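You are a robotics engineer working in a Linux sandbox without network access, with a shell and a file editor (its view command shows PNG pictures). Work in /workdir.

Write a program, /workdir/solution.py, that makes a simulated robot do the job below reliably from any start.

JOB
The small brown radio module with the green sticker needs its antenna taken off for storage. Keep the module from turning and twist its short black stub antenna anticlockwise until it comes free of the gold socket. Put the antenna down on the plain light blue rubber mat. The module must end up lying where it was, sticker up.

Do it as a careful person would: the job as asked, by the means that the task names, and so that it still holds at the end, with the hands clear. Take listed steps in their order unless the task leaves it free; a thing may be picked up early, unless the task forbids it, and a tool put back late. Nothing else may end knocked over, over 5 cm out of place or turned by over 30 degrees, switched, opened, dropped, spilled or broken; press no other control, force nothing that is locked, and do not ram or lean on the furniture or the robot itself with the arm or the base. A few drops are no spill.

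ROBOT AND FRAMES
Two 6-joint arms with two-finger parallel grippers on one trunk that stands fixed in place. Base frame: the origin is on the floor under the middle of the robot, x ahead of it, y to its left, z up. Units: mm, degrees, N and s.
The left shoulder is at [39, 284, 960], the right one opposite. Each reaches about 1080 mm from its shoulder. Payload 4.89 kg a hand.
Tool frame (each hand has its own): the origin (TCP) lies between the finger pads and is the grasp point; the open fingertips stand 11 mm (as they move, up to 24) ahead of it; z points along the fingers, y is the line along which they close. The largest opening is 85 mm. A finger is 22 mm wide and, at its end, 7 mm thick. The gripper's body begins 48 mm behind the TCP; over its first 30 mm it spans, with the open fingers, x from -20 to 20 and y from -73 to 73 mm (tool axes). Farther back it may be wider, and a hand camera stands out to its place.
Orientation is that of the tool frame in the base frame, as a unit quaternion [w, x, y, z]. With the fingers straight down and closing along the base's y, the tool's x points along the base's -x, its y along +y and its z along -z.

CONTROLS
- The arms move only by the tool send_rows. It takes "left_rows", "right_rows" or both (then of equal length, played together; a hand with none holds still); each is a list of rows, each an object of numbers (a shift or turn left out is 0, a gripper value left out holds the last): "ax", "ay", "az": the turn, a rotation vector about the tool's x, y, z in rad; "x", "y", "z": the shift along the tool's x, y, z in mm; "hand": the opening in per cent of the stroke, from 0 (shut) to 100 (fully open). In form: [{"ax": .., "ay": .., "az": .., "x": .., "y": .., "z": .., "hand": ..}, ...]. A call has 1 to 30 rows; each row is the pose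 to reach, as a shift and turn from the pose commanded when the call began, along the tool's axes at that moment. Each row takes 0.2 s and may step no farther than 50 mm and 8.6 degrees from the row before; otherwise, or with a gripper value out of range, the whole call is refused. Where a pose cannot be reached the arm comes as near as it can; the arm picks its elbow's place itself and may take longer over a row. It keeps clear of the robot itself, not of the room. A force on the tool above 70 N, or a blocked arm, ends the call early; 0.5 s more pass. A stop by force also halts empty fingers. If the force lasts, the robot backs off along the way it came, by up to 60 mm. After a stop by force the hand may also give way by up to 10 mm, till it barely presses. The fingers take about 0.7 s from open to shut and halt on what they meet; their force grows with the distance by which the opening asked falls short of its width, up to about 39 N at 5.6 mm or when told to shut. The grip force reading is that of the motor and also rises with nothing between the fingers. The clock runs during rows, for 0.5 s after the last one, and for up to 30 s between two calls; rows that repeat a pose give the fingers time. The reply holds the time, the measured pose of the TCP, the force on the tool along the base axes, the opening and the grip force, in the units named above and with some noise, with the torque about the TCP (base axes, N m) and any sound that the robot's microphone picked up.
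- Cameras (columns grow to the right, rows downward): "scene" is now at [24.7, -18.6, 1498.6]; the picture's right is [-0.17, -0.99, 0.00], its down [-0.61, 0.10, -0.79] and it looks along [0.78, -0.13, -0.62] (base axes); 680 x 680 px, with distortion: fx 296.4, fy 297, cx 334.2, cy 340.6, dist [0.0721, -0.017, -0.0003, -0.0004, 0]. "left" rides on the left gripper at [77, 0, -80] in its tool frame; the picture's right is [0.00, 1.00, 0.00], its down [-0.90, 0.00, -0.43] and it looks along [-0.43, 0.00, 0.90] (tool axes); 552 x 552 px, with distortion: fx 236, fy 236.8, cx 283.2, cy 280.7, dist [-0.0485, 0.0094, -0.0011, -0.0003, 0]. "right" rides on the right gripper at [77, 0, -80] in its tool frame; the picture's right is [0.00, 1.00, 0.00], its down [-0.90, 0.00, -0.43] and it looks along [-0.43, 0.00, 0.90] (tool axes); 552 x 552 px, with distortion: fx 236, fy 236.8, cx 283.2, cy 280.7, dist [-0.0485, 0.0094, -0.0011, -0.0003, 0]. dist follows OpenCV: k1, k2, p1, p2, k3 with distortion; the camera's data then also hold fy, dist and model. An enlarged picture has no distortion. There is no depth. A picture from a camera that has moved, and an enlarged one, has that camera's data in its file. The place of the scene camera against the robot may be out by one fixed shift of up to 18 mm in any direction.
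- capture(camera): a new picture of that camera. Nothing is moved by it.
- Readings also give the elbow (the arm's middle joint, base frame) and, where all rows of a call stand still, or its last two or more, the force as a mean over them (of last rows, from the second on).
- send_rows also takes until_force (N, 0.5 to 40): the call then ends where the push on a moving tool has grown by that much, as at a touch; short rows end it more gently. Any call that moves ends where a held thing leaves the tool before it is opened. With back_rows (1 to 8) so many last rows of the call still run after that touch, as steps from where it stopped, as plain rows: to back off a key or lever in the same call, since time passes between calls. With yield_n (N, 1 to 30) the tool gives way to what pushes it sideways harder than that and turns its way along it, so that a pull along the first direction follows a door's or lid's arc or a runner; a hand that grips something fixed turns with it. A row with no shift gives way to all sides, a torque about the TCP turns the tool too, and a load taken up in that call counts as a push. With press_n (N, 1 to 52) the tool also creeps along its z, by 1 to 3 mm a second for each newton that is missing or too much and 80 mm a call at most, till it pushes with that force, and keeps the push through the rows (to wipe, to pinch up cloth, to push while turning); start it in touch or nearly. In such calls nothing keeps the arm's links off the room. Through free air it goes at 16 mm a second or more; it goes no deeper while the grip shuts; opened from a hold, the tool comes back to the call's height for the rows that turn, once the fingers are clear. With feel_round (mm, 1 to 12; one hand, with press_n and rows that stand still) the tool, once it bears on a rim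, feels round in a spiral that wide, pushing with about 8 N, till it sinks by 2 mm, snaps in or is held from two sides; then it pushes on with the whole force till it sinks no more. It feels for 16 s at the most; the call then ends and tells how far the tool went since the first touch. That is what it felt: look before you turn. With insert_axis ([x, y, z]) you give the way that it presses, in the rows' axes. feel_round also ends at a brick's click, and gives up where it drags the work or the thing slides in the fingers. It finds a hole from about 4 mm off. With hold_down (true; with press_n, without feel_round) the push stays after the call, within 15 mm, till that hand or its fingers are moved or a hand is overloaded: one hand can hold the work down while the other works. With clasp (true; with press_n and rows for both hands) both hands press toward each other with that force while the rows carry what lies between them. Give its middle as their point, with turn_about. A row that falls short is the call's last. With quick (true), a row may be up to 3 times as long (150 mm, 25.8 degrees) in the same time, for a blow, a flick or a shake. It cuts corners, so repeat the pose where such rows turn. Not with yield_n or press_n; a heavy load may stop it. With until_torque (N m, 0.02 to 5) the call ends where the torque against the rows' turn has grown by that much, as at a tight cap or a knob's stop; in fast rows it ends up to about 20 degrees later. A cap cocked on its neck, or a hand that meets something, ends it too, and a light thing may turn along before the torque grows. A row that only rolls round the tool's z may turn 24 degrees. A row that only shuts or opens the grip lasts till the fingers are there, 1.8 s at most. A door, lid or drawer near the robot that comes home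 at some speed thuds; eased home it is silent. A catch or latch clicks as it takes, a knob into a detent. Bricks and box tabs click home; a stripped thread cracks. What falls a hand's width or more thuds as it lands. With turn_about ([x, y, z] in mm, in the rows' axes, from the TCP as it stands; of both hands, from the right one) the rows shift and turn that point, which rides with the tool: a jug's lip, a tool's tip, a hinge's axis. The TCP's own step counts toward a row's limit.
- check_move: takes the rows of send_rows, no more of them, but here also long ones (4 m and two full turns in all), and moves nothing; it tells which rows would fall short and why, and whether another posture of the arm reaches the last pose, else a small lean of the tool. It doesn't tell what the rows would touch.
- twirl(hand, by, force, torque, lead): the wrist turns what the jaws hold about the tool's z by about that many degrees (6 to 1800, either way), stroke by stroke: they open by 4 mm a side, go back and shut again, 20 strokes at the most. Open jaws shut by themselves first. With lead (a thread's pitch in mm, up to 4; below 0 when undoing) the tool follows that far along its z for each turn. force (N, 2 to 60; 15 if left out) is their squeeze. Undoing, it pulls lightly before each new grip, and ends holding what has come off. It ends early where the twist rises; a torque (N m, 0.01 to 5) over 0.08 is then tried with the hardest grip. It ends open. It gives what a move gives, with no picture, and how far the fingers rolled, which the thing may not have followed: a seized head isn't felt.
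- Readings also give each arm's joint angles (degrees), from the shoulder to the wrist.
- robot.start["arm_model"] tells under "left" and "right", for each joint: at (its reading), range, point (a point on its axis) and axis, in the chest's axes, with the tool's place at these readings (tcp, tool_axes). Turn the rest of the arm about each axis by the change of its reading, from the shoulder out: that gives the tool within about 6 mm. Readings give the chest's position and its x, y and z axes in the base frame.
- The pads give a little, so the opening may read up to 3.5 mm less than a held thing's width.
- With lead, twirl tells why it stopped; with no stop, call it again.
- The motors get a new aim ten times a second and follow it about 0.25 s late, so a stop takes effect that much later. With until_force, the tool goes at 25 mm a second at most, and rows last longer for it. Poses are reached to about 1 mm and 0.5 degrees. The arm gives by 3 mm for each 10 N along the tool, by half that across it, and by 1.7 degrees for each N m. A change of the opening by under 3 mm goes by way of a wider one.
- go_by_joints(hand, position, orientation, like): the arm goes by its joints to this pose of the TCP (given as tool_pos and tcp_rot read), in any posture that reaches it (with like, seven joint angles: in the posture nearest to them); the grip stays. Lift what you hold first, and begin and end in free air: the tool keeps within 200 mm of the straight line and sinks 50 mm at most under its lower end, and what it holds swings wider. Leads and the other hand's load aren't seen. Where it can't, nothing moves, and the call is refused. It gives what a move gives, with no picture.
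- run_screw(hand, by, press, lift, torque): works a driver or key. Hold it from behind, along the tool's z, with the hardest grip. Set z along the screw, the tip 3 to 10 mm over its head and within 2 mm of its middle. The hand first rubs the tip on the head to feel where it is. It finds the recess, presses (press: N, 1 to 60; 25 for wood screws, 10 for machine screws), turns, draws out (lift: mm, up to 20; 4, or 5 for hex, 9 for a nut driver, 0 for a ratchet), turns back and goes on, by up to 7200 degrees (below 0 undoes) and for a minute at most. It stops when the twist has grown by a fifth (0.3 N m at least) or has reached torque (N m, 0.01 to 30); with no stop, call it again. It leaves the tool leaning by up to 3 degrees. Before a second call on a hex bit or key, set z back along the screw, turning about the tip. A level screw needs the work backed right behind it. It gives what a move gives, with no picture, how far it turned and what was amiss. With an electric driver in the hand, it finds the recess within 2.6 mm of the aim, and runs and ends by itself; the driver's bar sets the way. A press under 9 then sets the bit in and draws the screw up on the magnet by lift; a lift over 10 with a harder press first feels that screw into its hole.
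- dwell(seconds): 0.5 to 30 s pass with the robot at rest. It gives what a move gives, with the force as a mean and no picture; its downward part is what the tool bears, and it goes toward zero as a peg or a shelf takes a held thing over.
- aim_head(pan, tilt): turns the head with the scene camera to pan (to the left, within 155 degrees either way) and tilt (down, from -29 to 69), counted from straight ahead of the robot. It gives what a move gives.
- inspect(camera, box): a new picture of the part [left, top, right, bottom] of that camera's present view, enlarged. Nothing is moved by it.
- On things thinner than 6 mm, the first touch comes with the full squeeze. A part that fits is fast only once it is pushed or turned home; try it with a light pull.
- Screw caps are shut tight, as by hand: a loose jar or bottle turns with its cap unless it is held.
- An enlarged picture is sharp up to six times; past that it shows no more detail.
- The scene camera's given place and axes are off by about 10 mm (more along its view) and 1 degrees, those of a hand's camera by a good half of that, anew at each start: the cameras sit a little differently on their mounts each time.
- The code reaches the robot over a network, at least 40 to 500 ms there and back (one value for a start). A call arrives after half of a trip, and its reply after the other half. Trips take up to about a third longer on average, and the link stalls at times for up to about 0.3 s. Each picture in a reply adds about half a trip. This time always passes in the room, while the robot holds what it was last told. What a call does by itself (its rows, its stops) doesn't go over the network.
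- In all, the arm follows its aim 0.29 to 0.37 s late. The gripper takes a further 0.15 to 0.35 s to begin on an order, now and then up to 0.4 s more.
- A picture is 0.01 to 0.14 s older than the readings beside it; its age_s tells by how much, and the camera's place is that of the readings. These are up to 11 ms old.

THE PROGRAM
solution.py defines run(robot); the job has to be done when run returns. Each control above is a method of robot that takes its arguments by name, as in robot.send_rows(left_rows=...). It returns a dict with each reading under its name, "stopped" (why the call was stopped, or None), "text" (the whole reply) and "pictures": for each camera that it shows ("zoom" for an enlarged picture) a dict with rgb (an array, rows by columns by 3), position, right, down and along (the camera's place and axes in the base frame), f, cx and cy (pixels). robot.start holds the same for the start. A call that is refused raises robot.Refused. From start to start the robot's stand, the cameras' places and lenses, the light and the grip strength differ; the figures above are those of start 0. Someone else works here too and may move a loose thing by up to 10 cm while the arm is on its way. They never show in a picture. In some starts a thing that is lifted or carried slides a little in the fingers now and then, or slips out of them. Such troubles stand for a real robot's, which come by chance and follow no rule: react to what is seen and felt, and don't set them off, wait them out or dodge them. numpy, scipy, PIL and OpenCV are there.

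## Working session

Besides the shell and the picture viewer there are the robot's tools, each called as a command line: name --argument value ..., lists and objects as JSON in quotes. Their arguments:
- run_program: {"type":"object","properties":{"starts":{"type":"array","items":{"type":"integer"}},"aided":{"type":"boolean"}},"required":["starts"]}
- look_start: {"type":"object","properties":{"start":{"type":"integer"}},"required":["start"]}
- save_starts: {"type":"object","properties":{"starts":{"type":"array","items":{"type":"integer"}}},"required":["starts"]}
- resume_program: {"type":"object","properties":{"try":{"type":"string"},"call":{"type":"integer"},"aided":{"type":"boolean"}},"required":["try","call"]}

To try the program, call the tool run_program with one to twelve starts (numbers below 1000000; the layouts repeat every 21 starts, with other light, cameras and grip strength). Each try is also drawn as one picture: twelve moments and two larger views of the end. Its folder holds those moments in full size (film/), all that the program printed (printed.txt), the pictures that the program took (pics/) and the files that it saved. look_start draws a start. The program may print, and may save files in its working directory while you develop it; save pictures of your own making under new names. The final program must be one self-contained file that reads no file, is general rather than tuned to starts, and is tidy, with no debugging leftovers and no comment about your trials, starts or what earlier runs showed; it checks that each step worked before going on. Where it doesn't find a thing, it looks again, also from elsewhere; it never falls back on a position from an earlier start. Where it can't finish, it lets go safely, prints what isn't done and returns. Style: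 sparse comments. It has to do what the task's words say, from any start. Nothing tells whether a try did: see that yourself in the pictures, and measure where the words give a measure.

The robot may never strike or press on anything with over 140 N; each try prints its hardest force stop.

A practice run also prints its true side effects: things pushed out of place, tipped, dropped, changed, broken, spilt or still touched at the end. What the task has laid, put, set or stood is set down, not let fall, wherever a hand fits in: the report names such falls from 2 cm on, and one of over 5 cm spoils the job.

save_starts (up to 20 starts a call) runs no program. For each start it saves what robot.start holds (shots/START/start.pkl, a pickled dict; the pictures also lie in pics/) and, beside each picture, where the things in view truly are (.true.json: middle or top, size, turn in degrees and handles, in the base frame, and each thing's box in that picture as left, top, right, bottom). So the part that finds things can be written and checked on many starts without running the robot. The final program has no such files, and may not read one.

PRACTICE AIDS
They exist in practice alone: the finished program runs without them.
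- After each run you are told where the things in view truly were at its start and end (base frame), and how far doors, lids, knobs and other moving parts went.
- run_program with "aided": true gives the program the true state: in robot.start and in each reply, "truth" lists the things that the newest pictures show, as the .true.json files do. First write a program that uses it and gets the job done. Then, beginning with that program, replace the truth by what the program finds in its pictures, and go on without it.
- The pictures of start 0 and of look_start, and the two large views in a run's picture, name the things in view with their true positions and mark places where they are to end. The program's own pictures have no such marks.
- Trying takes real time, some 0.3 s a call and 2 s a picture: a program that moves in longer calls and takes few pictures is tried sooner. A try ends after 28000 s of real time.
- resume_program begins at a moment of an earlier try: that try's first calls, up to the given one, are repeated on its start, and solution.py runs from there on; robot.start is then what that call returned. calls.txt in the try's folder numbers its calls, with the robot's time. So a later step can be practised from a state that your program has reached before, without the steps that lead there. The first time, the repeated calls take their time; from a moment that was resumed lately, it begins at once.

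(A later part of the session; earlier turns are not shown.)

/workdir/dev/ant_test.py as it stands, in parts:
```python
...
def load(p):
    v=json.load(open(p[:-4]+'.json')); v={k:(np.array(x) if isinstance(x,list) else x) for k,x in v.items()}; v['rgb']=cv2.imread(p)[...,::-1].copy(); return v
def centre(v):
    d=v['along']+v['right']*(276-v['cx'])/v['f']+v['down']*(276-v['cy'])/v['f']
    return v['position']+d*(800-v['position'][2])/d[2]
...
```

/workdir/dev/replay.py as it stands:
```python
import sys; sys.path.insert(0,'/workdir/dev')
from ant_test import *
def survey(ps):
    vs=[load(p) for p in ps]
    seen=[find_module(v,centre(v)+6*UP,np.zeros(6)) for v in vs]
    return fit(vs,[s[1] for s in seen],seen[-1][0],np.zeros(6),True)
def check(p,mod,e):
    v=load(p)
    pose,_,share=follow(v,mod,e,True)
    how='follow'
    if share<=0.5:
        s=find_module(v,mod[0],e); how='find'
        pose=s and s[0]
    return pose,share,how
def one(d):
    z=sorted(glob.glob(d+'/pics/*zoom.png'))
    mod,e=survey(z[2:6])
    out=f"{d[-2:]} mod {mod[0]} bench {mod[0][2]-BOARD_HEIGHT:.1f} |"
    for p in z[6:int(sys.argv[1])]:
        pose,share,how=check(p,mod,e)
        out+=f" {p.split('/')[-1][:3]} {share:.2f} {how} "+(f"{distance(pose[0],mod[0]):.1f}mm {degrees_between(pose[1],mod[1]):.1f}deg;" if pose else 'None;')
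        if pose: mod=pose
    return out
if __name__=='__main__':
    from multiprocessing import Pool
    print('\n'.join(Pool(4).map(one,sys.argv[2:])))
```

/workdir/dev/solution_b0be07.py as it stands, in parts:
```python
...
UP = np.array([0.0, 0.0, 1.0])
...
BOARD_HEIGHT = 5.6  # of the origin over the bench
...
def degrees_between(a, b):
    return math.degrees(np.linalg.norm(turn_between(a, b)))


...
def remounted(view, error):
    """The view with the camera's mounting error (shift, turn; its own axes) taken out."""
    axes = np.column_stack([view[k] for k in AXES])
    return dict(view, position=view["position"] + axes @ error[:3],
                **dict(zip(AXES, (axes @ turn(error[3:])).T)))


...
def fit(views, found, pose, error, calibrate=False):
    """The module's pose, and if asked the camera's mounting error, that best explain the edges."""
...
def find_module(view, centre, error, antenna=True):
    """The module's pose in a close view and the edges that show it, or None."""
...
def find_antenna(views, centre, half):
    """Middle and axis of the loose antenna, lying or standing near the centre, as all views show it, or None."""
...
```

run_program --starts '[31,33]'

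```text
start 31: the program ran to its end; ended at 256 s after 125 calls; force stops 0; side effects: none; picture: runs/036_start31/film.png
truly, at the start (base frame, mm): radio module middle [741.0, 180.0, 805.0], turned 0.0 degrees; stub antenna middle [757.0, 171.0, 832.0], turned 0.0 degrees; blue repair board middle [740.0, -300.0, 801.0], turned -90.0 degrees; flux pen middle [826.0, -86.0, 806.0], turned -88.0 degrees; blue heat mat middle [900.0, -85.0, 801.0], turned -90.0 degrees; coin cell marked C middle [865.0, 528.0, 802.0], turned 30.0 degrees; coin cell marked B middle [853.0, 564.0, 802.0], turned 30.0 degrees; flux brush middle [881.0, 46.0, 806.0], turned -10.0 degrees; coin cell marked A middle [865.0, 600.0, 802.0], turned 30.0 degrees; mini USB plug middle [996.0, 374.0, 811.0], turned -178.0 degrees; dark red radio development board middle [998.0, 304.0, 808.0], turned 2.0 degrees; soldering iron cord middle [957.0, -253.0, 807.0]
truly, at the end (base frame, mm): radio module middle [741.0, 181.0, 805.0], turned -1.0 degrees
truly, parts that move: soldering station switch turns from -12 (shut) to 12 (open) degrees: -12 at the start, -12 to -12 on the way, -12 at the end
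Done.

start 33: the program ran to its end; ended at 580 s after 492 calls; force stops 0; side effects: none; picture: runs/036_start33/film.png
truly, at the start (base frame, mm): radio module middle [791.0, 80.0, 805.0], turned 0.0 degrees; stub antenna middle [807.0, 71.0, 832.0], turned 0.0 degrees; blue repair board middle [790.0, -400.0, 801.0], turned -90.0 degrees; flux pen middle [876.0, -186.0, 806.0], turned -88.0 degrees; blue heat mat middle [950.0, -185.0, 801.0], turned -90.0 degrees; flux brush middle [931.0, -54.0, 806.0], turned -10.0 degrees
truly, at the end (base frame, mm): radio module middle [791.0, 80.0, 805.0], turned 0.0 degrees
truly, parts that move: development board RESET button slides from 0 (shut) to 1 (open) mm: -0 at the start, -0 to -0 on the way, -0 at the end; BTN0 button slides from 0 (shut) to 1 (open) mm: -0 at the start, -0 to -0 on the way, -0 at the end; BTN1 button slides from 0 (shut) to 1 (open) mm: -0 at the start, -0 to -0 on the way, -0 at the end
Stopped: the antenna couldn't be brought onto the mat.
Not done: the antenna wasn't seen laid on the mat; the module wasn't seen lying in its place.
```

run_program --starts '[49,50,51,52,53,54,55,56,57,58,59,60]'

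```text
start 49: the program ran to its end; ended at 201 s after 113 calls; force stops 0; side effects: none; picture: runs/037_start49/film.png
truly, at the start (base frame, mm): radio module middle [741.0, 180.0, 805.0], turned 0.0 degrees; stub antenna middle [757.0, 171.0, 832.0], turned 0.0 degrees; coin cell marked C middle [865.0, 528.0, 802.0], turned 30.0 degrees; coin cell marked B middle [853.0, 564.0, 802.0], turned 30.0 degrees; mini USB plug middle [996.0, 374.0, 811.0], turned -178.0 degrees; blue repair board middle [740.0, -300.0, 801.0], turned -90.0 degrees; dark red radio development board middle [998.0, 304.0, 808.0], turned 2.0 degrees; coin cell marked A middle [865.0, 600.0, 802.0], turned 30.0 degrees; flux pen middle [826.0, -86.0, 806.0], turned -88.0 degrees; black USB lead middle [1047.0, 455.0, 818.0]; bronze pocket drive middle [970.0, 590.0, 804.0], turned -78.0 degrees; flux brush middle [881.0, 46.0, 806.0], turned -10.0 degrees; red computer serial wire middle [1074.0, 345.0, 806.0]; white computer serial wire middle [1076.0, 345.0, 806.0]; yellow computer serial wire middle [1077.0, 345.0, 807.0]; black USB-A plug middle [1101.0, 360.0, 821.0], turned -179.0 degrees
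truly, at the end (base frame, mm): radio module middle [741.0, 179.0, 805.0], turned 0.0 degrees
truly, parts that move: soldering station switch turns from -12 (shut) to 12 (open) degrees: -12 at the start, -12 to -12 on the way, -12 at the end
Done.

start 50: the program ran to its end; ended at 174 s after 107 calls; force stops 0; side effects: radio module was pushed out of place; picture: runs/037_start50/film.png
truly, at the start (base frame, mm): radio module middle [791.0, 130.0, 805.0], turned 0.0 degrees; stub antenna middle [807.0, 121.0, 832.0], turned 0.0 degrees; blue repair board middle [790.0, -350.0, 801.0], turned -90.0 degrees; coin cell marked C middle [915.0, 478.0, 802.0], turned 30.0 degrees; flux pen middle [876.0, -136.0, 806.0], turned -88.0 degrees
truly, at the end (base frame, mm): radio module middle [985.0, -127.0, 807.0], turned -101.0 degrees
truly, parts that move: soldering station switch turns from -12 (shut) to 12 (open) degrees: -12 at the start, -12 to -12 on the way, -12 at the end; inner whip antenna turns from 0 (shut) to 90 (open) degrees: 87.9 at the start, 87.9 to 87.9 on the way, 87.9 at the end
Stopped: the module isn't to be seen as it lay.
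Not done: the module wasn't seen lying in its place.

start 51: the program ran to its end; ended at 187 s after 113 calls; force stops 0; side effects: none; picture: runs/037_start51/film.png
truly, at the start (base frame, mm): radio module middle [791.0, 80.0, 805.0], turned 0.0 degrees; stub antenna middle [807.0, 71.0, 832.0], turned 0.0 degrees; blue repair board middle [790.0, -400.0, 801.0], turned -90.0 degrees; flux pen middle [876.0, -185.0, 806.0], turned -88.0 degrees
truly, at the end (base frame, mm): radio module middle [791.0, 80.0, 805.0], turned -1.0 degrees
truly, parts that move: fume fan switch turns from -12 (shut) to 12 (open) degrees: -12 at the start, -12 to -12 on the way, -12 at the end; soldering station switch turns from -12 (shut) to 12 (open) degrees: -12 at the start, -12 to -12 on the way, -12 at the end; inner whip antenna turns from 0 (shut) to 90 (open) degrees: 87.9 at the start, 87.9 to 87.9 on the way, 87.9 at the end
Done.

start 52: the program ran to its end; ended at 211 s after 118 calls; force stops 0; side effects: none; picture: runs/037_start52/film.png
truly, at the start (base frame, mm): radio module middle [741.0, 180.0, 805.0], turned 0.0 degrees; blue repair board middle [740.0, -300.0, 801.0], turned -90.0 degrees; stub antenna middle [757.0, 171.0, 832.0], turned 0.0 degrees; coin cell marked C middle [865.0, 528.0, 802.0], turned 30.0 degrees; flux pen middle [826.0, -86.0, 806.0], turned -88.0 degrees; coin cell marked B middle [853.0, 564.0, 802.0], turned 30.0 degrees; coin cell marked A middle [865.0, 600.0, 802.0], turned 30.0 degrees; blue heat mat middle [900.0, -85.0, 801.0], turned -90.0 degrees; soldering iron cord middle [957.0, -253.0, 807.0]; purple pasted board middle [915.0, -410.0, 801.0], turned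 -78.0 degrees; mini USB plug middle [996.0, 374.0, 811.0], turned -178.0 degrees; dark red radio development board middle [998.0, 304.0, 808.0], turned 2.0 degrees; bronze pocket drive middle [970.0, 590.0, 804.0], turned -78.0 degrees
truly, at the end (base frame, mm): radio module middle [740.0, 179.0, 805.0], turned 0.0 degrees
truly, parts that move: soldering station switch turns from -12 (shut) to 12 (open) degrees: -12 at the start, -12 to -12 on the way, -12 at the end; inner whip antenna turns from 0 (shut) to 90 (open) degrees: 87.9 at the start, 87.9 to 87.9 on the way, 87.9 at the end; inner antenna swivel turns from 0 (shut) to 100 (open) degrees: -0 at the start, -0 to -0 on the way, -0 at the end
Done.

start 53: the program ran to its end; ended at 201 s after 107 calls; force stops 0; side effects: none; picture: runs/037_start53/film.png
truly, at the start (base frame, mm): radio module middle [791.0, 130.0, 805.0], turned 0.0 degrees; blue repair board middle [790.0, -350.0, 801.0], turned -90.0 degrees; flux pen middle [876.0, -136.0, 806.0], turned -88.0 degrees; blue heat mat middle [950.0, -135.0, 801.0], turned -90.0 degrees; stub antenna middle [807.0, 121.0, 832.0], turned 0.0 degrees; soldering iron cord middle [1007.0, -303.0, 807.0]; purple pasted board middle [965.0, -460.0, 801.0], turned -78.0 degrees; solder reel middle [1045.0, -445.0, 813.0], turned -70.0 degrees; flux brush middle [931.0, -4.0, 806.0], turned -10.0 degrees; clogged fume filter middle [1079.0, -122.0, 882.0], turned -90.0 degrees; TARE key middle [911.0, -653.0, 822.0], slid to -0.0 (shut 0.0, open 2.0); parts scale middle [965.0, -615.0, 811.0], turned -90.0 degrees
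truly, at the end (base frame, mm): radio module middle [791.0, 130.0, 805.0], turned 0.0 degrees
truly, parts that move: TARE key slides from 0 (shut) to 2 (open) mm: -0 at the start, -0 to -0 on the way, -0 at the end; inner whip antenna turns from 0 (shut) to 90 (open) degrees: 87.9 at the start, 87.9 to 87.9 on the way, 87.9 at the end; soldering station switch turns from -12 (shut) to 12 (open) degrees: -12 at the start, -12 to -12 on the way, -12 at the end; inner antenna swivel turns from 0 (shut) to 100 (open) degrees: -0 at the start, -0 to -0 on the way, -0 at the end
Done.

start 54: the program ran to its end; ended at 183 s after 110 calls; force stops 0; side effects: none; picture: runs/037_start54/film.png
truly, at the start (base frame, mm): radio module middle [791.0, 80.0, 805.0], turned 0.0 degrees; blue repair board middle [790.0, -400.0, 801.0], turned -90.0 degrees; stub antenna middle [807.0, 71.0, 832.0], turned 0.0 degrees; flux pen middle [876.0, -186.0, 806.0], turned -88.0 degrees; blue heat mat middle [950.0, -185.0, 801.0], turned -90.0 degrees
truly, at the end (base frame, mm): radio module middle [791.0, 80.0, 805.0], turned 0.0 degrees
truly, parts that move: soldering station switch turns from -12 (shut) to 12 (open) degrees: -12 at the start, -12 to -12 on the way, -12 at the end
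Done.

start 55: the program ran to its end; ended at 194 s after 112 calls; force stops 0; side effects: none; picture: runs/037_start55/film.png
truly, at the start (base frame, mm): radio module middle [741.0, 180.0, 805.0], turned 0.0 degrees; blue repair board middle [740.0, -300.0, 801.0], turned -90.0 degrees; stub antenna middle [757.0, 171.0, 832.0], turned 0.0 degrees; flux pen middle [826.0, -86.0, 806.0], turned -88.0 degrees; blue heat mat middle [900.0, -85.0, 801.0], turned -90.0 degrees; soldering iron cord middle [957.0, -253.0, 807.0]; flux brush middle [881.0, 46.0, 806.0], turned -10.0 degrees; purple pasted board middle [915.0, -410.0, 801.0], turned -78.0 degrees
truly, at the end (base frame, mm): radio module middle [741.0, 179.0, 805.0], turned 1.0 degrees
truly, parts that move: soldering station switch turns from -12 (shut) to 12 (open) degrees: -12 at the start, -12 to -12 on the way, -12 at the end
Done.

start 56: the program ran to its end; ended at 200 s after 108 calls; force stops 0; side effects: none; picture: runs/037_start56/film.png
truly, at the start (base frame, mm): radio module middle [791.0, 130.0, 805.0], turned 0.0 degrees; blue repair board middle [790.0, -350.0, 801.0], turned -90.0 degrees; flux pen middle [876.0, -136.0, 806.0], turned -88.0 degrees; stub antenna middle [807.0, 121.0, 832.0], turned 0.0 degrees; blue heat mat middle [950.0, -135.0, 801.0], turned -90.0 degrees; flux brush middle [931.0, -4.0, 806.0], turned -10.0 degrees; soldering iron cord middle [1007.0, -303.0, 807.0]; coin cell marked C middle [915.0, 478.0, 802.0], turned 30.0 degrees; clogged fume filter middle [1079.0, -122.0, 882.0], turned -90.0 degrees; purple pasted board middle [965.0, -460.0, 801.0], turned -78.0 degrees
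truly, at the end (base frame, mm): radio module middle [792.0, 129.0, 805.0], turned 1.0 degrees
truly, parts that move: soldering station switch turns from -12 (shut) to 12 (open) degrees: -12 at the start, -12 to -12 on the way, -12 at the end
Done.

start 57: the program ran to its end; ended at 300 s after 147 calls; force stops 0; side effects: none; picture: runs/037_start57/film.png
truly, at the start (base frame, mm): radio module middle [791.0, 130.0, 805.0], turned 0.0 degrees; blue repair board middle [790.0, -350.0, 801.0], turned -90.0 degrees; coin cell marked C middle [915.0, 478.0, 802.0], turned 30.0 degrees; coin cell marked B middle [903.0, 514.0, 802.0], turned 30.0 degrees; stub antenna middle [807.0, 121.0, 832.0], turned 0.0 degrees; flux pen middle [876.0, -136.0, 806.0], turned -88.0 degrees; mini USB plug middle [1046.0, 324.0, 811.0], turned -178.0 degrees; bronze pocket drive middle [1020.0, 540.0, 804.0], turned -78.0 degrees; coin cell tester middle [940.0, 670.0, 811.0], turned -90.0 degrees; dark red radio development board middle [1048.0, 254.0, 808.0], turned 2.0 degrees; tester contact arm middle [950.0, 694.0, 834.0], turned to -40.0 degrees (shut -40.0, open 0.0); black USB lead middle [1096.0, 405.0, 818.0]; blue heat mat middle [950.0, -135.0, 801.0], turned -90.0 degrees; purple pasted board middle [965.0, -460.0, 801.0], turned -78.0 degrees; soldering iron cord middle [1007.0, -303.0, 807.0]
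truly, at the end (base frame, mm): radio module middle [791.0, 129.0, 805.0], turned 1.0 degrees
truly, parts that move: tester contact arm turns from -40 (shut) to 0 (open) degrees: -40 at the start, -40 to -40 on the way, -40 at the end; fume fan switch turns from -12 (shut) to 12 (open) degrees: -12 at the start, -12 to -12 on the way, -12 at the end; soldering station switch turns from -12 (shut) to 12 (open) degrees: -12 at the start, -12 to -12 on the way, -12 at the end
Done.

start 58: the program ran to its end; ended at 224 s after 113 calls; force stops 0; side effects: none; picture: runs/037_start58/film.png
truly, at the start (base frame, mm): radio module middle [791.0, 130.0, 805.0], turned 0.0 degrees; blue repair board middle [790.0, -350.0, 801.0], turned -90.0 degrees; flux pen middle [876.0, -136.0, 806.0], turned -88.0 degrees; stub antenna middle [807.0, 121.0, 832.0], turned 0.0 degrees; blue heat mat middle [950.0, -135.0, 801.0], turned -90.0 degrees; soldering iron cord middle [1007.0, -303.0, 807.0]; purple pasted board middle [965.0, -460.0, 801.0], turned -78.0 degrees; flux brush middle [931.0, -4.0, 806.0], turned -10.0 degrees
truly, at the end (base frame, mm): radio module middle [791.0, 130.0, 805.0], turned 1.0 degrees
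truly, parts that move: soldering station switch turns from -12 (shut) to 12 (open) degrees: -12 at the start, -12 to -12 on the way, -12 at the end; inner whip antenna turns from 0 (shut) to 90 (open) degrees: 87.9 at the start, 87.9 to 87.9 on the way, 87.9 at the end
Done.

start 59: the program ran to its end; ended at 190 s after 111 calls; force stops 0; side effects: none; picture: runs/037_start59/film.png
truly, at the start (base frame, mm): radio module middle [791.0, 130.0, 805.0], turned 0.0 degrees; stub antenna middle [807.0, 121.0, 832.0], turned 0.0 degrees; blue repair board middle [790.0, -350.0, 801.0], turned -90.0 degrees; flux pen middle [876.0, -136.0, 806.0], turned -88.0 degrees; flux brush middle [931.0, -4.0, 806.0], turned -10.0 degrees
truly, at the end (base frame, mm): radio module middle [792.0, 128.0, 805.0], turned 4.0 degrees
truly, parts that move: soldering station switch turns from -12 (shut) to 12 (open) degrees: -12 at the start, -12 to -12 on the way, -12 at the end
Done.

start 60: the program ran to its end; ended at 213 s after 113 calls; force stops 0; side effects: none; picture: runs/037_start60/film.png
truly, at the start (base frame, mm): radio module middle [791.0, 130.0, 805.0], turned 0.0 degrees; stub antenna middle [807.0, 121.0, 832.0], turned 0.0 degrees; blue repair board middle [790.0, -350.0, 801.0], turned -90.0 degrees
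truly, at the end (base frame, mm): radio module middle [791.0, 130.0, 805.0], turned -1.0 degrees
truly, parts that move: soldering station switch turns from -12 (shut) to 12 (open) degrees: -12 at the start, -12 to -12 on the way, -12 at the end
Done.
```

```bash
cd /workdir && md5sum solution.py && cat > dev/sheet.py <<'E'
import sys,glob,cv2,numpy as np
d,lo,n=sys.argv[1],int(sys.argv[2]),int(sys.argv[3])
size=int(sys.argv[5]) if len(sys.argv)>5 else 310
z=[p for p in sorted(glob.glob(d+'/pics/*.png')) if int(p.split('/')[-1][:3])>=lo][:n]
ims=[]
for p in z:
    im=cv2.resize(cv2.imread(p),(size,size),interpolation=cv2.INTER_AREA)
    cv2.putText(im,d[-2:]+' '+p.split('/')[-1],(4,14),0,0.5,(0,255,255),1); ims.append(im)
k=min(len(ims),1860//size)
while len(ims)%k: ims.append(ims[0]*0)
cv2.imwrite(sys.argv[4],np.vstack([np.hstack(ims[i:i+k]) for i in range(0,len(ims),k)]))
E
python3 dev/sheet.py runs/037_start50 28 12 /tmp/a.png; python3 dev/sheet.py runs/036_start33 40 18 /tmp/b.png; sed -n 34,107p runs/037_start50/calls.txt | tr '\n' ';' | sed 's/ s send_rows//g'; echo; ls runs/036_start33/pics/*.png | xargs -n1 basename | tr '\n' ' ' | sed 's/.png//g'
```

```text
d229b78e22b2af56cd0ec48b58f07b06  solution.py
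34 46.2 s inspect;35 46.5 s check_move;36 48.6;37 52.5;38 53.8;39 53.9 s inspect;40 56.6;41 58.3;42 60.0;43 63.1;44 65.0;45 66.3;46 68.0;47 70.5;48 72.2;49 75.3;50 77.2;51 78.5;52 80.3;53 82.8;54 84.5;55 87.6;56 89.5;57 90.8;58 92.5;59 95.0;60 96.7;61 99.8;62 101.7;63 103.0;64 104.7;65 107.2;66 108.9;67 112.0;68 114.0;69 116.1;70 117.6;71 120.7;72 122.6;73 127.1;74 128.2;75 128.3 s check_move;76 128.4 s check_move;77 133.6;78 135.8;79 136.9;80 137.1 s capture;81 137.2 s check_move;82 138.9;83 140.3;84 142.2;85 144.1;86 146.2;87 146.3 s check_move;88 148.1;89 148.2 s inspect;90 148.3 s check_move;91 150.0;92 150.1 s inspect;93 151.7 s capture;94 151.8 s check_move;95 156.3;96 157.7;97 157.8 s inspect;98 158.0 s check_move;99 161.7;100 161.8 s inspect;101 163.6;102 165.3;103 166.8;104 168.2;105 169.9;106 173.2;107 174.3;
000_left 000_right 000_scene 007_scene 008_zoom 010_scene 011_zoom 016_zoom 020_zoom 023_zoom 027_zoom 034_zoom 039_zoom 048_zoom 052_zoom 056_zoom 060_zoom 063_zoom 070_zoom 075_zoom 078_zoom 084_zoom 152_zoom 156_zoom 173_zoom 178_zoom 260_zoom 263_zoom 279_zoom 282_zoom 300_zoom 303_zoom 384_zoom 387_zoom 403_zoom 407_zoom 424_zoom 428_zoom 508_zoom 512_zoom 527_zoom 530_zoom 
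```

View /tmp/a.png

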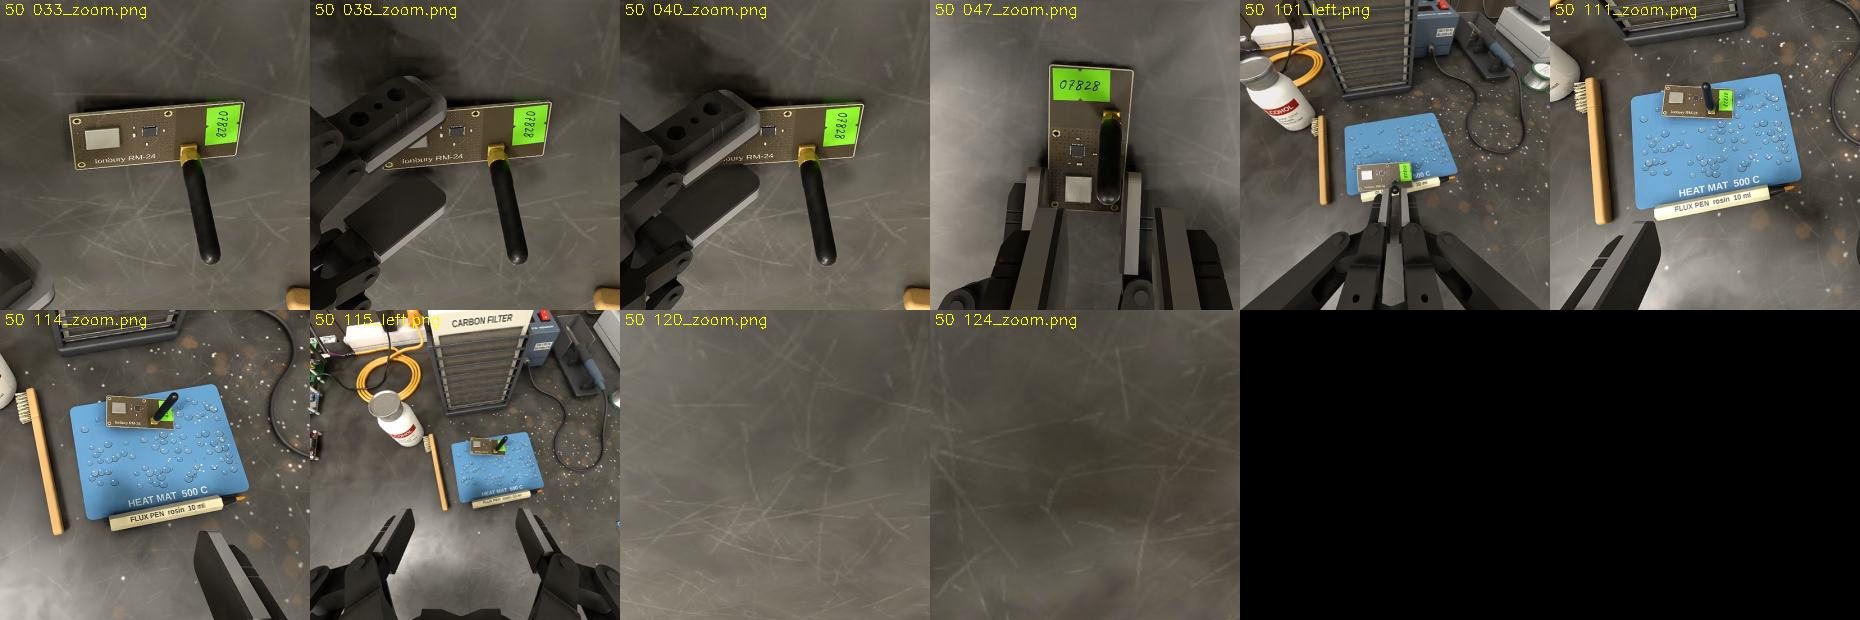

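View /tmp/b.png

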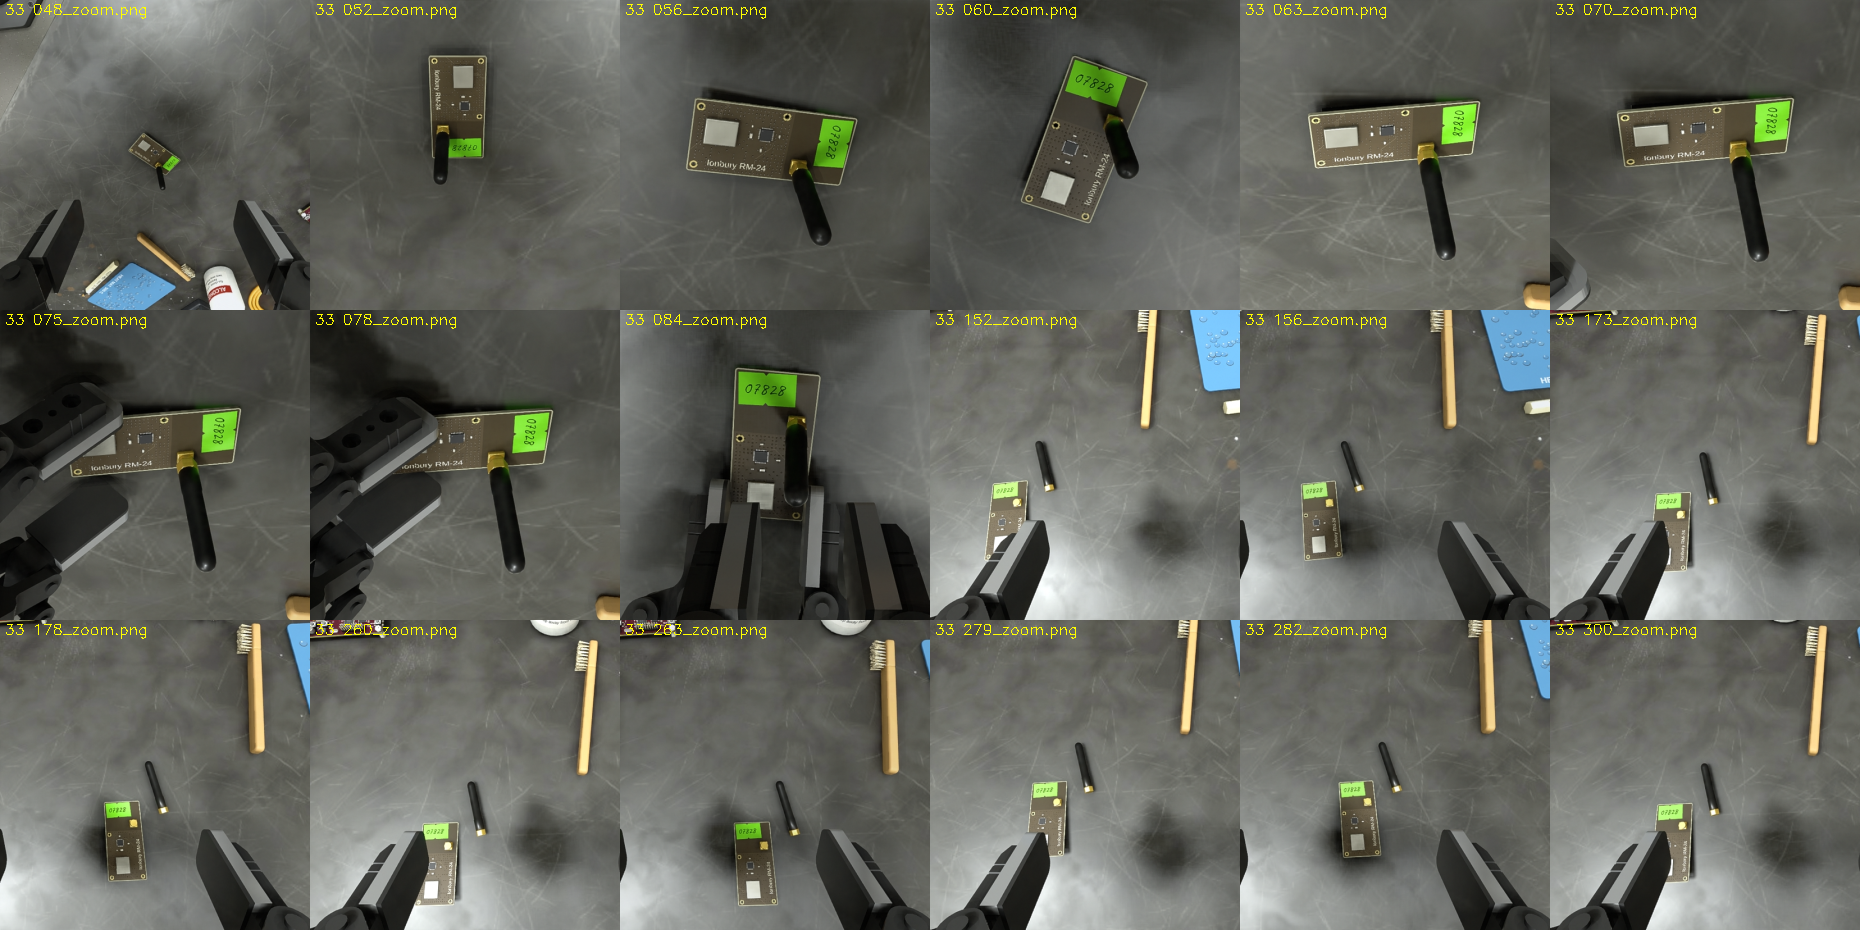

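```bash
cd /workdir && cp solution.py dev/solution_d229b7.py && ls -t dev | head -60; sed -n 60,175p runs/036_start33/calls.txt | sed 's/ s send_rows//g; s/ s check_move/c/' | tr '\n' ';'
```

```text
solution_d229b7.py
sheet.py
p4_job.py
replay.py
solution_b0be07.py
scen3_tail.py
p3_rig.py
p2b_vision.py
p1_geom.py
p4_v4.py
scen2_tail.py
debug_tail.py
scen_tail.py
study.py
pairs.py
scen_keys.py
p2_vision.py
ant_pair.py
ant_test.py
sol_v3_debug.py
p4_old.py
p2b_old.py
ends.py
sol_v2_debug.py
sol_v1_debug.py
build.sh
lay.py
all.pkl
rect.py
refine.py
test_fit.py
ik.py
grid.py
mont.py
base.py
60 104.2 s inspect;61 106.4;62 106.8 s inspect;63 107.4c;64 109.8;65 114.0;66 115.6;67 116.0 s inspect;68 119.0;69 121.0;70 122.9;71 126.3;72 128.5;73 130.1;74 132.1;75 134.9;76 136.9;77 140.3;78 142.6;79 144.1;80 146.5;81 149.3;82 151.3;83 154.7;84 156.9;85 158.4;86 160.4;87 163.1;88 165.1;89 168.4;90 170.6;91 172.2;92 174.3;93 177.1;94 179.3;95 182.7;96 184.9;97 186.5;98 188.5;99 191.3;100 193.2;101 196.6;102 198.7;103 200.4;104 202.4;105 205.1;106 207.2;107 210.6;108 212.7;109 215.1;110 216.8;111 218.8;112 221.1;113 225.7;114 227.1;115 227.5c;116 227.8c;117 228.2c;118 228.6c;119 231.4;120 234.1;121 234.6c;122 239.2;123 239.5 s inspect;124 240.1c;125 242.0;126 242.4 s inspect;127 243.5c;128 243.9c;129 244.3c;130 244.7c;131 245.1c;132 247.7;133 249.8;134 253.4;135 256.1;136 257.4;137 259.0;138 260.8;139 263.2;140 263.6c;141 265.8;142 266.1 s inspect;143 266.6c;144 268.6;145 270.1;146 270.5 s inspect;147 271.7c;148 272.0c;149 272.4c;150 272.8c;151 273.1c;152 273.5c;153 273.8c;154 274.2c;155 274.6c;156 275.1c;157 275.6c;158 276.0c;159 276.3c;160 276.7c;161 277.0c;162 277.4c;163 277.9c;164 278.2c;165 278.6c;166 279.0c;167 279.4c;168 279.7c;169 280.2c;170 280.5c;171 281.0c;172 281.4c;173 281.8c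;174 282.1c;175 282.5c;
```

```bash
cd /workdir && cat dev/scen3_tail.py; echo ------; cat dev/scen2_tail.py | head -70; sed -n 175,330p runs/036_start33/calls.txt | grep -v check_move | sed 's/ s send_rows//g' | tr '\n' ';'
```

```text
_run2 = run
def run(robot):
    key = robot.start['left_tool_pos'][0] + robot.start['right_tool_pos'][1] * 7
    n = KEYS[min(KEYS, key=lambda k: abs(k - key))]
    kind = ('right opens', 'free taken for fast', 'left opens in pull')[n % 3]
    print('FAULT', n, kind)
    real, count = Job.comes_away, [0]
    def faulty(s, pose, rest):
        count[0] += 1
        if kind == 'right opens' and count[0] == 3:
            s.rig.grip('right', 55)
        r = real(s, pose, rest)
        if r and kind != 'right opens':
            Job.comes_away = real
            if kind == 'left opens in pull':
                s.rig.grip('left', 40); s.rig.move('left', drawn_back(pose, 45)); s.rig.grip('left', 0)
            return False
        return r
    Job.comes_away = faulty
    sm = Job.sight_mat
    def sm2(s, hand):
        r = sm(s, hand); print('mat', r, s.mat[0][:2].round(), end='; '); return r
    Job.sight_mat = sm2
    _run2(robot)
------

MOVES = {0: (-60, 70, 0), 1: (30, 80, 20), 2: (-80, -50, -25), 3: (-20, -90, 35), 4: (70, 60, -15), 5: None}
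_run2 = run
def run(robot):
    key = robot.start['left_tool_pos'][0] + robot.start['right_tool_pos'][1] * 7
    n = KEYS[min(KEYS, key=lambda k: abs(k - key))]
    mv = MOVES[n % 6]
    print('MOVE', n, mv)
    real = Job.hold_module
    def first(s):
        Job.hold_module = real
        rig, stale, park = s.rig, s.module, s.rig.aim['left']
        real(s)
        rig.stand_aside('left')
        p, a = rig.aim['right']
        R = turn(math.radians(mv[2]) * UP)
        q = stale[0] + R @ (p - stale[0]) + [mv[0], mv[1], 0], R @ a
        rig.move('right', raised((p, a), 8), raised(q, 8), step=15, sweep=4) and rig.go('right', q, step=2)
        s.release_module(); rig.stand_aside('right'); rig.go('left', park)
        s.module = stale
        print('moved', end='; ')
        real(s)
    if mv:
        Job.hold_module = first
    else:
        pl = Job.plan_laying
        Job.plan_laying = lambda s, hold, *b: None if hold[0] == 'left' else pl(s, hold, *b)
    _run2(robot)
214 299.7;215 302.1;216 305.7;217 308.5;218 309.8;219 311.3;220 313.1;221 315.6;223 318.7;224 320.3;225 320.7 s inspect;227 323.3;228 323.7 s inspect;233 328.4;234 330.1;235 333.9;236 336.7;237 338.1;238 339.6;239 341.4;240 344.0;242 346.4;243 346.7 s inspect;245 349.3;246 349.7 s inspect;252 355.1;253 356.9;254 360.5;255 363.2;256 364.6;257 366.1;258 368.0;259 370.3;261 372.7;262 373.1 s inspect;264 375.6;265 376.0 s inspect;
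```

```bash
cd /workdir && cat > solution.py <<'E'
def run(robot):
    s = robot.start
    keys = ("time", "stopped", "left_tool_pos", "left_tcp_rot", "left_wrist_force", "left_mean force", "left_width", "left_finger_force", "right_mean force", "right_wrist_force", "right_width")
    print({k: v for k, v in s.items() if k in keys})
    r = robot.inspect(camera="left", box=[170, 150, 400, 380])
    print([(t["name"], t.get("middle")) for t in r.get("truth", []) if "stub" in t["name"] or "radio module" in t["name"]])
E
```

```text
(no output)
```

resume_program --try "runs/036_start33" --call 137 --aided true

```text
start 33: the program ran to its end; ended at 260 s after 1 calls; force stops 0; side effects: none; picture: runs/038_start33/film.png
truly, at the start (base frame, mm): radio module middle [791.0, 80.0, 805.0], turned 0.0 degrees; stub antenna middle [807.0, 71.0, 832.0], turned 0.0 degrees; blue repair board middle [790.0, -400.0, 801.0], turned -90.0 degrees; flux pen middle [876.0, -186.0, 806.0], turned -88.0 degrees; blue heat mat middle [950.0, -185.0, 801.0], turned -90.0 degrees; flux brush middle [931.0, -54.0, 806.0], turned -10.0 degrees
truly, at the end (base frame, mm): radio module middle [791.0, 80.0, 805.0], turned 0.0 degrees; stub antenna middle [835.0, 48.0, 804.0], turned -78.0 degrees; flux brush middle [931.0, -54.0, 806.0], turned -10.0 degrees; alcohol dispenser middle [1040.0, -35.0, 842.0], turned -90.0 degrees; flux pen middle [876.0, -186.0, 806.0], turned -88.0 degrees; blue heat mat middle [950.0, -185.0, 801.0], turned -90.0 degrees; dark red radio development board middle [1048.0, 204.0, 808.0], turned 2.0 degrees; mini USB plug middle [1046.0, 274.0, 811.0], turned -178.0 degrees; clogged fume filter middle [1079.0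, -172.0, 882.0], turned -90.0 degrees; fume fan middle [1100.0, -172.0, 869.0], turned -90.0 degrees; red computer serial wire middle [1124.0, 245.0, 806.0]; white computer serial wire middle [1126.0, 245.0, 806.0]; yellow computer serial wire middle [1127.0, 245.0, 807.0]; blue computer board middle [1153.0, 199.0, 815.0], turned 1.0 degrees; orange mains cable middle [1206.0, 1.0, 805.0]; computer power lead middle [1211.0, 61.0, 813.0]
{'stopped': None, 'time': 259.0, 'left_tool_pos': [833.0, 45.3, 827.3], 'left_tcp_rot': [-0.032, 0.948, 0.109, 0.297], 'left_wrist_force': [0.0, 0.4, 0.0], 'left_mean force': [0.18, -0.17, -0.09], 'left_width': 13.5, 'left_finger_force': 0.0, 'right_wrist_force': [-0.1, 0.4, -0.5], 'right_mean force': [0.28, -0.12, 0.07], 'right_width': 47.4}
[('radio module', None), ('stub antenna', None)]
```

resume_program --try "runs/037_start50" --call 69 --aided true

```text
start 50: the program ran to its end; ended at 116 s after 1 calls; force stops 0; side effects: radio module is still touched; stub antenna is still touched; picture: runs/039_start50/film.png
truly, at the start (base frame, mm): radio module middle [791.0, 130.0, 805.0], turned 0.0 degrees; stub antenna middle [807.0, 121.0, 832.0], turned 0.0 degrees; blue repair board middle [790.0, -350.0, 801.0], turned -90.0 degrees; coin cell marked C middle [915.0, 478.0, 802.0], turned 30.0 degrees; flux pen middle [876.0, -136.0, 806.0], turned -88.0 degrees
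truly, at the end (base frame, mm): radio module middle [791.0, 130.0, 805.0], turned -1.0 degrees; stub antenna middle [807.0, 121.0, 833.0], turned 163.0 degrees; flux brush middle [931.0, -4.0, 806.0], turned -10.0 degrees; alcohol dispenser middle [1040.0, 15.0, 842.0], turned -90.0 degrees; flux pen middle [876.0, -136.0, 806.0], turned -88.0 degrees; dark red radio development board middle [1048.0, 254.0, 808.0], turned 2.0 degrees; blue heat mat middle [950.0, -135.0, 801.0], turned -90.0 degrees; mini USB plug middle [1046.0, 324.0, 811.0], turned -178.0 degrees; clogged fume filter middle [1079.0, -122.0, 882.0], turned -90.0 degrees; red computer serial wire middle [1124.0, 295.0, 806.0]; white computer serial wire middle [1126.0, 295.0, 806.0]; yellow computer serial wire middle [1127.0, 295.0, 807.0]; blue computer board middle [1153.0, 249.0, 815.0], turned 1.0 degrees; coin cell marked C middle [915.0, 478.0, 802.0], turned 30.0 degrees; fume fan middle [1100.0, -122.0, 869.0], turned -90.0 degrees; black USB-A plug middle [1151.0, 310.0, 821.0], turned -179.0 degrees
{'stopped': None, 'time': 116.1, 'left_tool_pos': [809.6, 121.9, 867.5], 'left_tcp_rot': [-0.042, 0.587, 0.808, -0.025], 'left_wrist_force': [-0.3, -0.4, 1.2], 'left_mean force': [-0.68, -0.39, -0.44], 'left_width': 8.0, 'left_finger_force': 28.0, 'right_wrist_force': [1.3, 0.7, 0.0], 'right_mean force': [0.45, 0.49, 0.32], 'right_width': 31.3}
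[('radio module', None), ('stub antenna', None)]
```

```bash
cd /workdir && cp solution.py dev/stub.py && cp dev/solution_b0be07.py solution.py; ls -d runs/03[89]* runs/04* 2>/dev/null; ls runs/03[89]*/pics
```

```text
runs/038_start33
runs/039_start50
runs/038_start33/pics:
171_zoom.json
171_zoom.png

runs/039_start50/pics:
089_zoom.json
089_zoom.png
```

```bash
cd /workdir && python3 -c "
import cv2,numpy as np
cv2.imwrite('/tmp/a.png',np.hstack([cv2.imread('runs/038_start33/pics/171_zoom.png'),cv2.imread('runs/039_start50/pics/089_zoom.png')]))"
```

```text
(no output)
```

View /tmp/a.png

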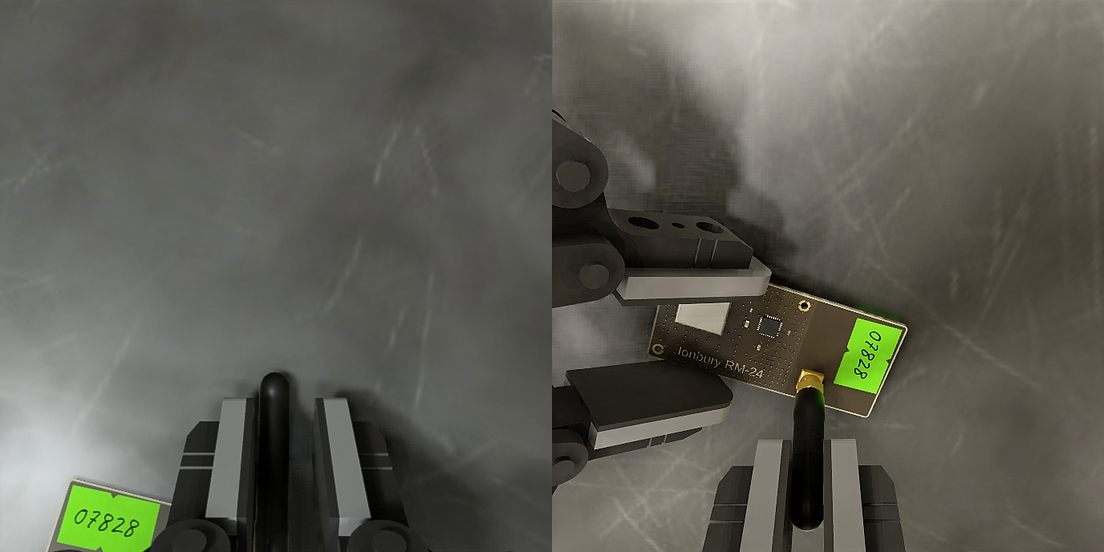

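```bash
cd /workdir && cp dev/stub.py solution.py && python3 - <<'E'
import sys; sys.path.insert(0,'/workdir/dev')
sys.argv=['x','1']
from replay import *
d='runs/036_start33/pics/'
mod,e=survey([d+f'{n:03d}_zoom.png' for n in (16,20,23,27)]); print('first',mod[0],e)
pose,share,how=check(d+'034_zoom.png',mod,e); print(pose[0]-mod[0],share,how)
p2,share,how=check(d+'039_zoom.png',pose,e); print(p2[0]-pose[0],degrees_between(p2[1],pose[1]),share,how)
vs=[load(d+f'{n:03d}_zoom.png') for n in (52,56,60,63)]
seen=[find_module(v,centre(v)+6*UP,e) for v in vs]
mod,e=fit(vs,[s[1] for s in seen],seen[-1][0],e,True); print('second',mod[0],'bench',mod[0][2]-BOARD_HEIGHT)
for a,b in ((152,156),(173,178),(260,263),(279,282)):
    vs=[remounted(load(d+f'{n:03d}_zoom.png'),e) for n in (a,b)]
    c=sum(centre(v) for v in vs)/2; c[2]=mod[0][2]-BOARD_HEIGHT
    print(a,find_antenna(vs,c,160))
E
```

```text
first [790.45  79.3  804.73] [-3.09 -1.68 -1.65  0.   -0.   -0.  ]
[-0.03 -0.17 -0.19] 0.9532163742690059 follow
[ 0.33 -2.42 -2.28] 0.8470685391449895 0.8187134502923976 follow
second [790.73  79.29 802.67] bench 797.0665924305697
152 (array([837.96,  46.66, 800.88]), array([-0.97, -0.23,  0.01]))
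173 (array([837.75,  47.43, 800.69]), array([-0.98, -0.18,  0.  ]))
260 (array([836.92,  47.56, 800.82]), array([-0.98, -0.19, -0.01]))
279 (array([837.88,  47.45, 800.69]), array([-0.98, -0.18,  0.  ]))
```

resume_program --try "runs/037_start50" --call 70

```text
start 50: the program ran to its end; ended at 118 s after 1 calls; force stops 0; side effects: radio module is still touched; stub antenna is still touched; picture: runs/040_start50/film.png
truly, at the start (base frame, mm): radio module middle [791.0, 130.0, 805.0], turned 0.0 degrees; stub antenna middle [807.0, 121.0, 832.0], turned 0.0 degrees; blue repair board middle [790.0, -350.0, 801.0], turned -90.0 degrees; coin cell marked C middle [915.0, 478.0, 802.0], turned 30.0 degrees; flux pen middle [876.0, -136.0, 806.0], turned -88.0 degrees
truly, at the end (base frame, mm): radio module middle [791.0, 130.0, 805.0], turned -1.0 degrees; stub antenna middle [807.0, 121.0, 833.0], turned 163.0 degrees; flux brush middle [931.0, -4.0, 806.0], turned -10.0 degrees; alcohol dispenser middle [1040.0, 15.0, 842.0], turned -90.0 degrees; flux pen middle [876.0, -136.0, 806.0], turned -88.0 degrees; dark red radio development board middle [1048.0, 254.0, 808.0], turned 2.0 degrees; blue heat mat middle [950.0, -135.0, 801.0], turned -90.0 degrees; mini USB plug middle [1046.0, 324.0, 811.0], turned -178.0 degrees; clogged fume filter middle [1079.0, -122.0, 882.0], turned -90.0 degrees; red computer serial wire middle [1124.0, 295.0, 806.0]; blue computer board middle [1153.0, 249.0, 815.0], turned 1.0 degrees; coin cell marked C middle [915.0, 478.0, 802.0], turned 30.0 degrees; fume fan middle [1100.0, -122.0, 869.0], turned -90.0 degrees; black USB-A plug middle [1151.0, 310.0, 821.0], turned -179.0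 degrees; computer power lead middle [1211.0, 111.0, 813.0]; black USB lead middle [1096.0, 405.0, 818.0]
{'stopped': None, 'time': 117.6, 'left_tool_pos': [810.9, 122.2, 878.2], 'left_tcp_rot': [-0.041, 0.587, 0.808, -0.024], 'left_wrist_force': [-0.5, -0.8, 1.0], 'left_width': 7.6, 'left_finger_force': 28.3, 'right_wrist_force': [0.9, 1.0, 0.0], 'right_width': 31.1}
[]
```

resume_program --try "runs/037_start50" --call 68

```text
start 50: the program ran to its end; ended at 114 s after 1 calls; force stops 0; side effects: radio module is still touched; stub antenna is still touched; picture: runs/041_start50/film.png
truly, at the start (base frame, mm): radio module middle [791.0, 130.0, 805.0], turned 0.0 degrees; stub antenna middle [807.0, 121.0, 832.0], turned 0.0 degrees; blue repair board middle [790.0, -350.0, 801.0], turned -90.0 degrees; coin cell marked C middle [915.0, 478.0, 802.0], turned 30.0 degrees; flux pen middle [876.0, -136.0, 806.0], turned -88.0 degrees
truly, at the end (base frame, mm): radio module middle [791.0, 130.0, 805.0], turned -1.0 degrees; stub antenna middle [806.0, 121.0, 833.0], turned 163.0 degrees; flux brush middle [931.0, -4.0, 806.0], turned -10.0 degrees; alcohol dispenser middle [1040.0, 15.0, 842.0], turned -90.0 degrees; flux pen middle [876.0, -136.0, 806.0], turned -88.0 degrees; dark red radio development board middle [1048.0, 254.0, 808.0], turned 2.0 degrees; blue heat mat middle [950.0, -135.0, 801.0], turned -90.0 degrees; mini USB plug middle [1046.0, 324.0, 811.0], turned -178.0 degrees; red computer serial wire middle [1124.0, 295.0, 806.0]; clogged fume filter middle [1079.0, -122.0, 882.0], turned -90.0 degrees; white computer serial wire middle [1126.0, 295.0, 806.0]; yellow computer serial wire middle [1127.0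, 295.0, 807.0]; blue computer board middle [1153.0, 249.0, 815.0], turned 1.0 degrees; coin cell marked C middle [915.0, 478.0, 802.0], turned 30.0 degrees; fume fan middle [1100.0, -122.0, 869.0], turned -90.0 degrees; black USB-A plug middle [1151.0, 310.0, 821.0], turned -179.0 degrees
{'stopped': None, 'time': 114.0, 'left_tool_pos': [808.7, 121.9, 862.3], 'left_tcp_rot': [-0.041, 0.587, 0.808, -0.024], 'left_wrist_force': [0.7, -0.6, 0.1], 'left_mean force': [0.1, -0.54, -0.67], 'left_width': 8.0, 'left_finger_force': 28.0, 'right_wrist_force': [0.5, 1.1, 0.2], 'right_mean force': [-0.13, 0.7, 0.05], 'right_width': 31.3}
[]
```

resume_program --try "runs/037_start50" --call 62

```text
start 50: the program ran to its end; ended at 102 s after 1 calls; force stops 0; side effects: radio module is still touched; stub antenna is still touched; picture: runs/042_start50/film.png
truly, at the start (base frame, mm): radio module middle [791.0, 130.0, 805.0], turned 0.0 degrees; stub antenna middle [807.0, 121.0, 832.0], turned 0.0 degrees; blue repair board middle [790.0, -350.0, 801.0], turned -90.0 degrees; coin cell marked C middle [915.0, 478.0, 802.0], turned 30.0 degrees; flux pen middle [876.0, -136.0, 806.0], turned -88.0 degrees
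truly, at the end (base frame, mm): radio module middle [792.0, 130.0, 806.0], turned -1.0 degrees; stub antenna middle [807.0, 121.0, 835.0], turned 58.0 degrees; flux brush middle [931.0, -4.0, 806.0], turned -10.0 degrees; alcohol dispenser middle [1040.0, 15.0, 842.0], turned -90.0 degrees; flux pen middle [876.0, -136.0, 806.0], turned -88.0 degrees; dark red radio development board middle [1048.0, 254.0, 808.0], turned 2.0 degrees; blue heat mat middle [950.0, -135.0, 801.0], turned -90.0 degrees; mini USB plug middle [1046.0, 324.0, 811.0], turned -178.0 degrees; red computer serial wire middle [1124.0, 295.0, 806.0]; clogged fume filter middle [1079.0, -122.0, 882.0], turned -90.0 degrees; white computer serial wire middle [1126.0, 295.0, 806.0]; yellow computer serial wire middle [1127.0, 295.0, 807.0]; blue computer board middle [1153.0, 249.0, 815.0], turned 1.0 degrees; coin cell marked C middle [915.0, 478.0, 802.0], turned 30.0 degrees; fume fan middle [1100.0, -122.0, 869.0], turned -90.0 degrees; black USB-A plug middle [1151.0, 310.0, 821.0], turned -179.0 degrees
{'stopped': None, 'time': 101.7, 'left_tool_pos': [809.4, 121.0, 859.9], 'left_tcp_rot': [-0.044, 0.585, 0.81, -0.023], 'left_wrist_force': [-2.0, 0.4, -2.9], 'left_mean force': [-2.49, 0.29, -3.47], 'left_width': 8.0, 'left_finger_force': 28.0, 'right_wrist_force': [3.2, 0.1, 3.3], 'right_mean force': [2.52, -0.14, 2.81], 'right_width': 31.3}
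[]
```

```bash
cd /workdir && cp dev/solution_b0be07.py solution.py
```

```text
(no output)
```

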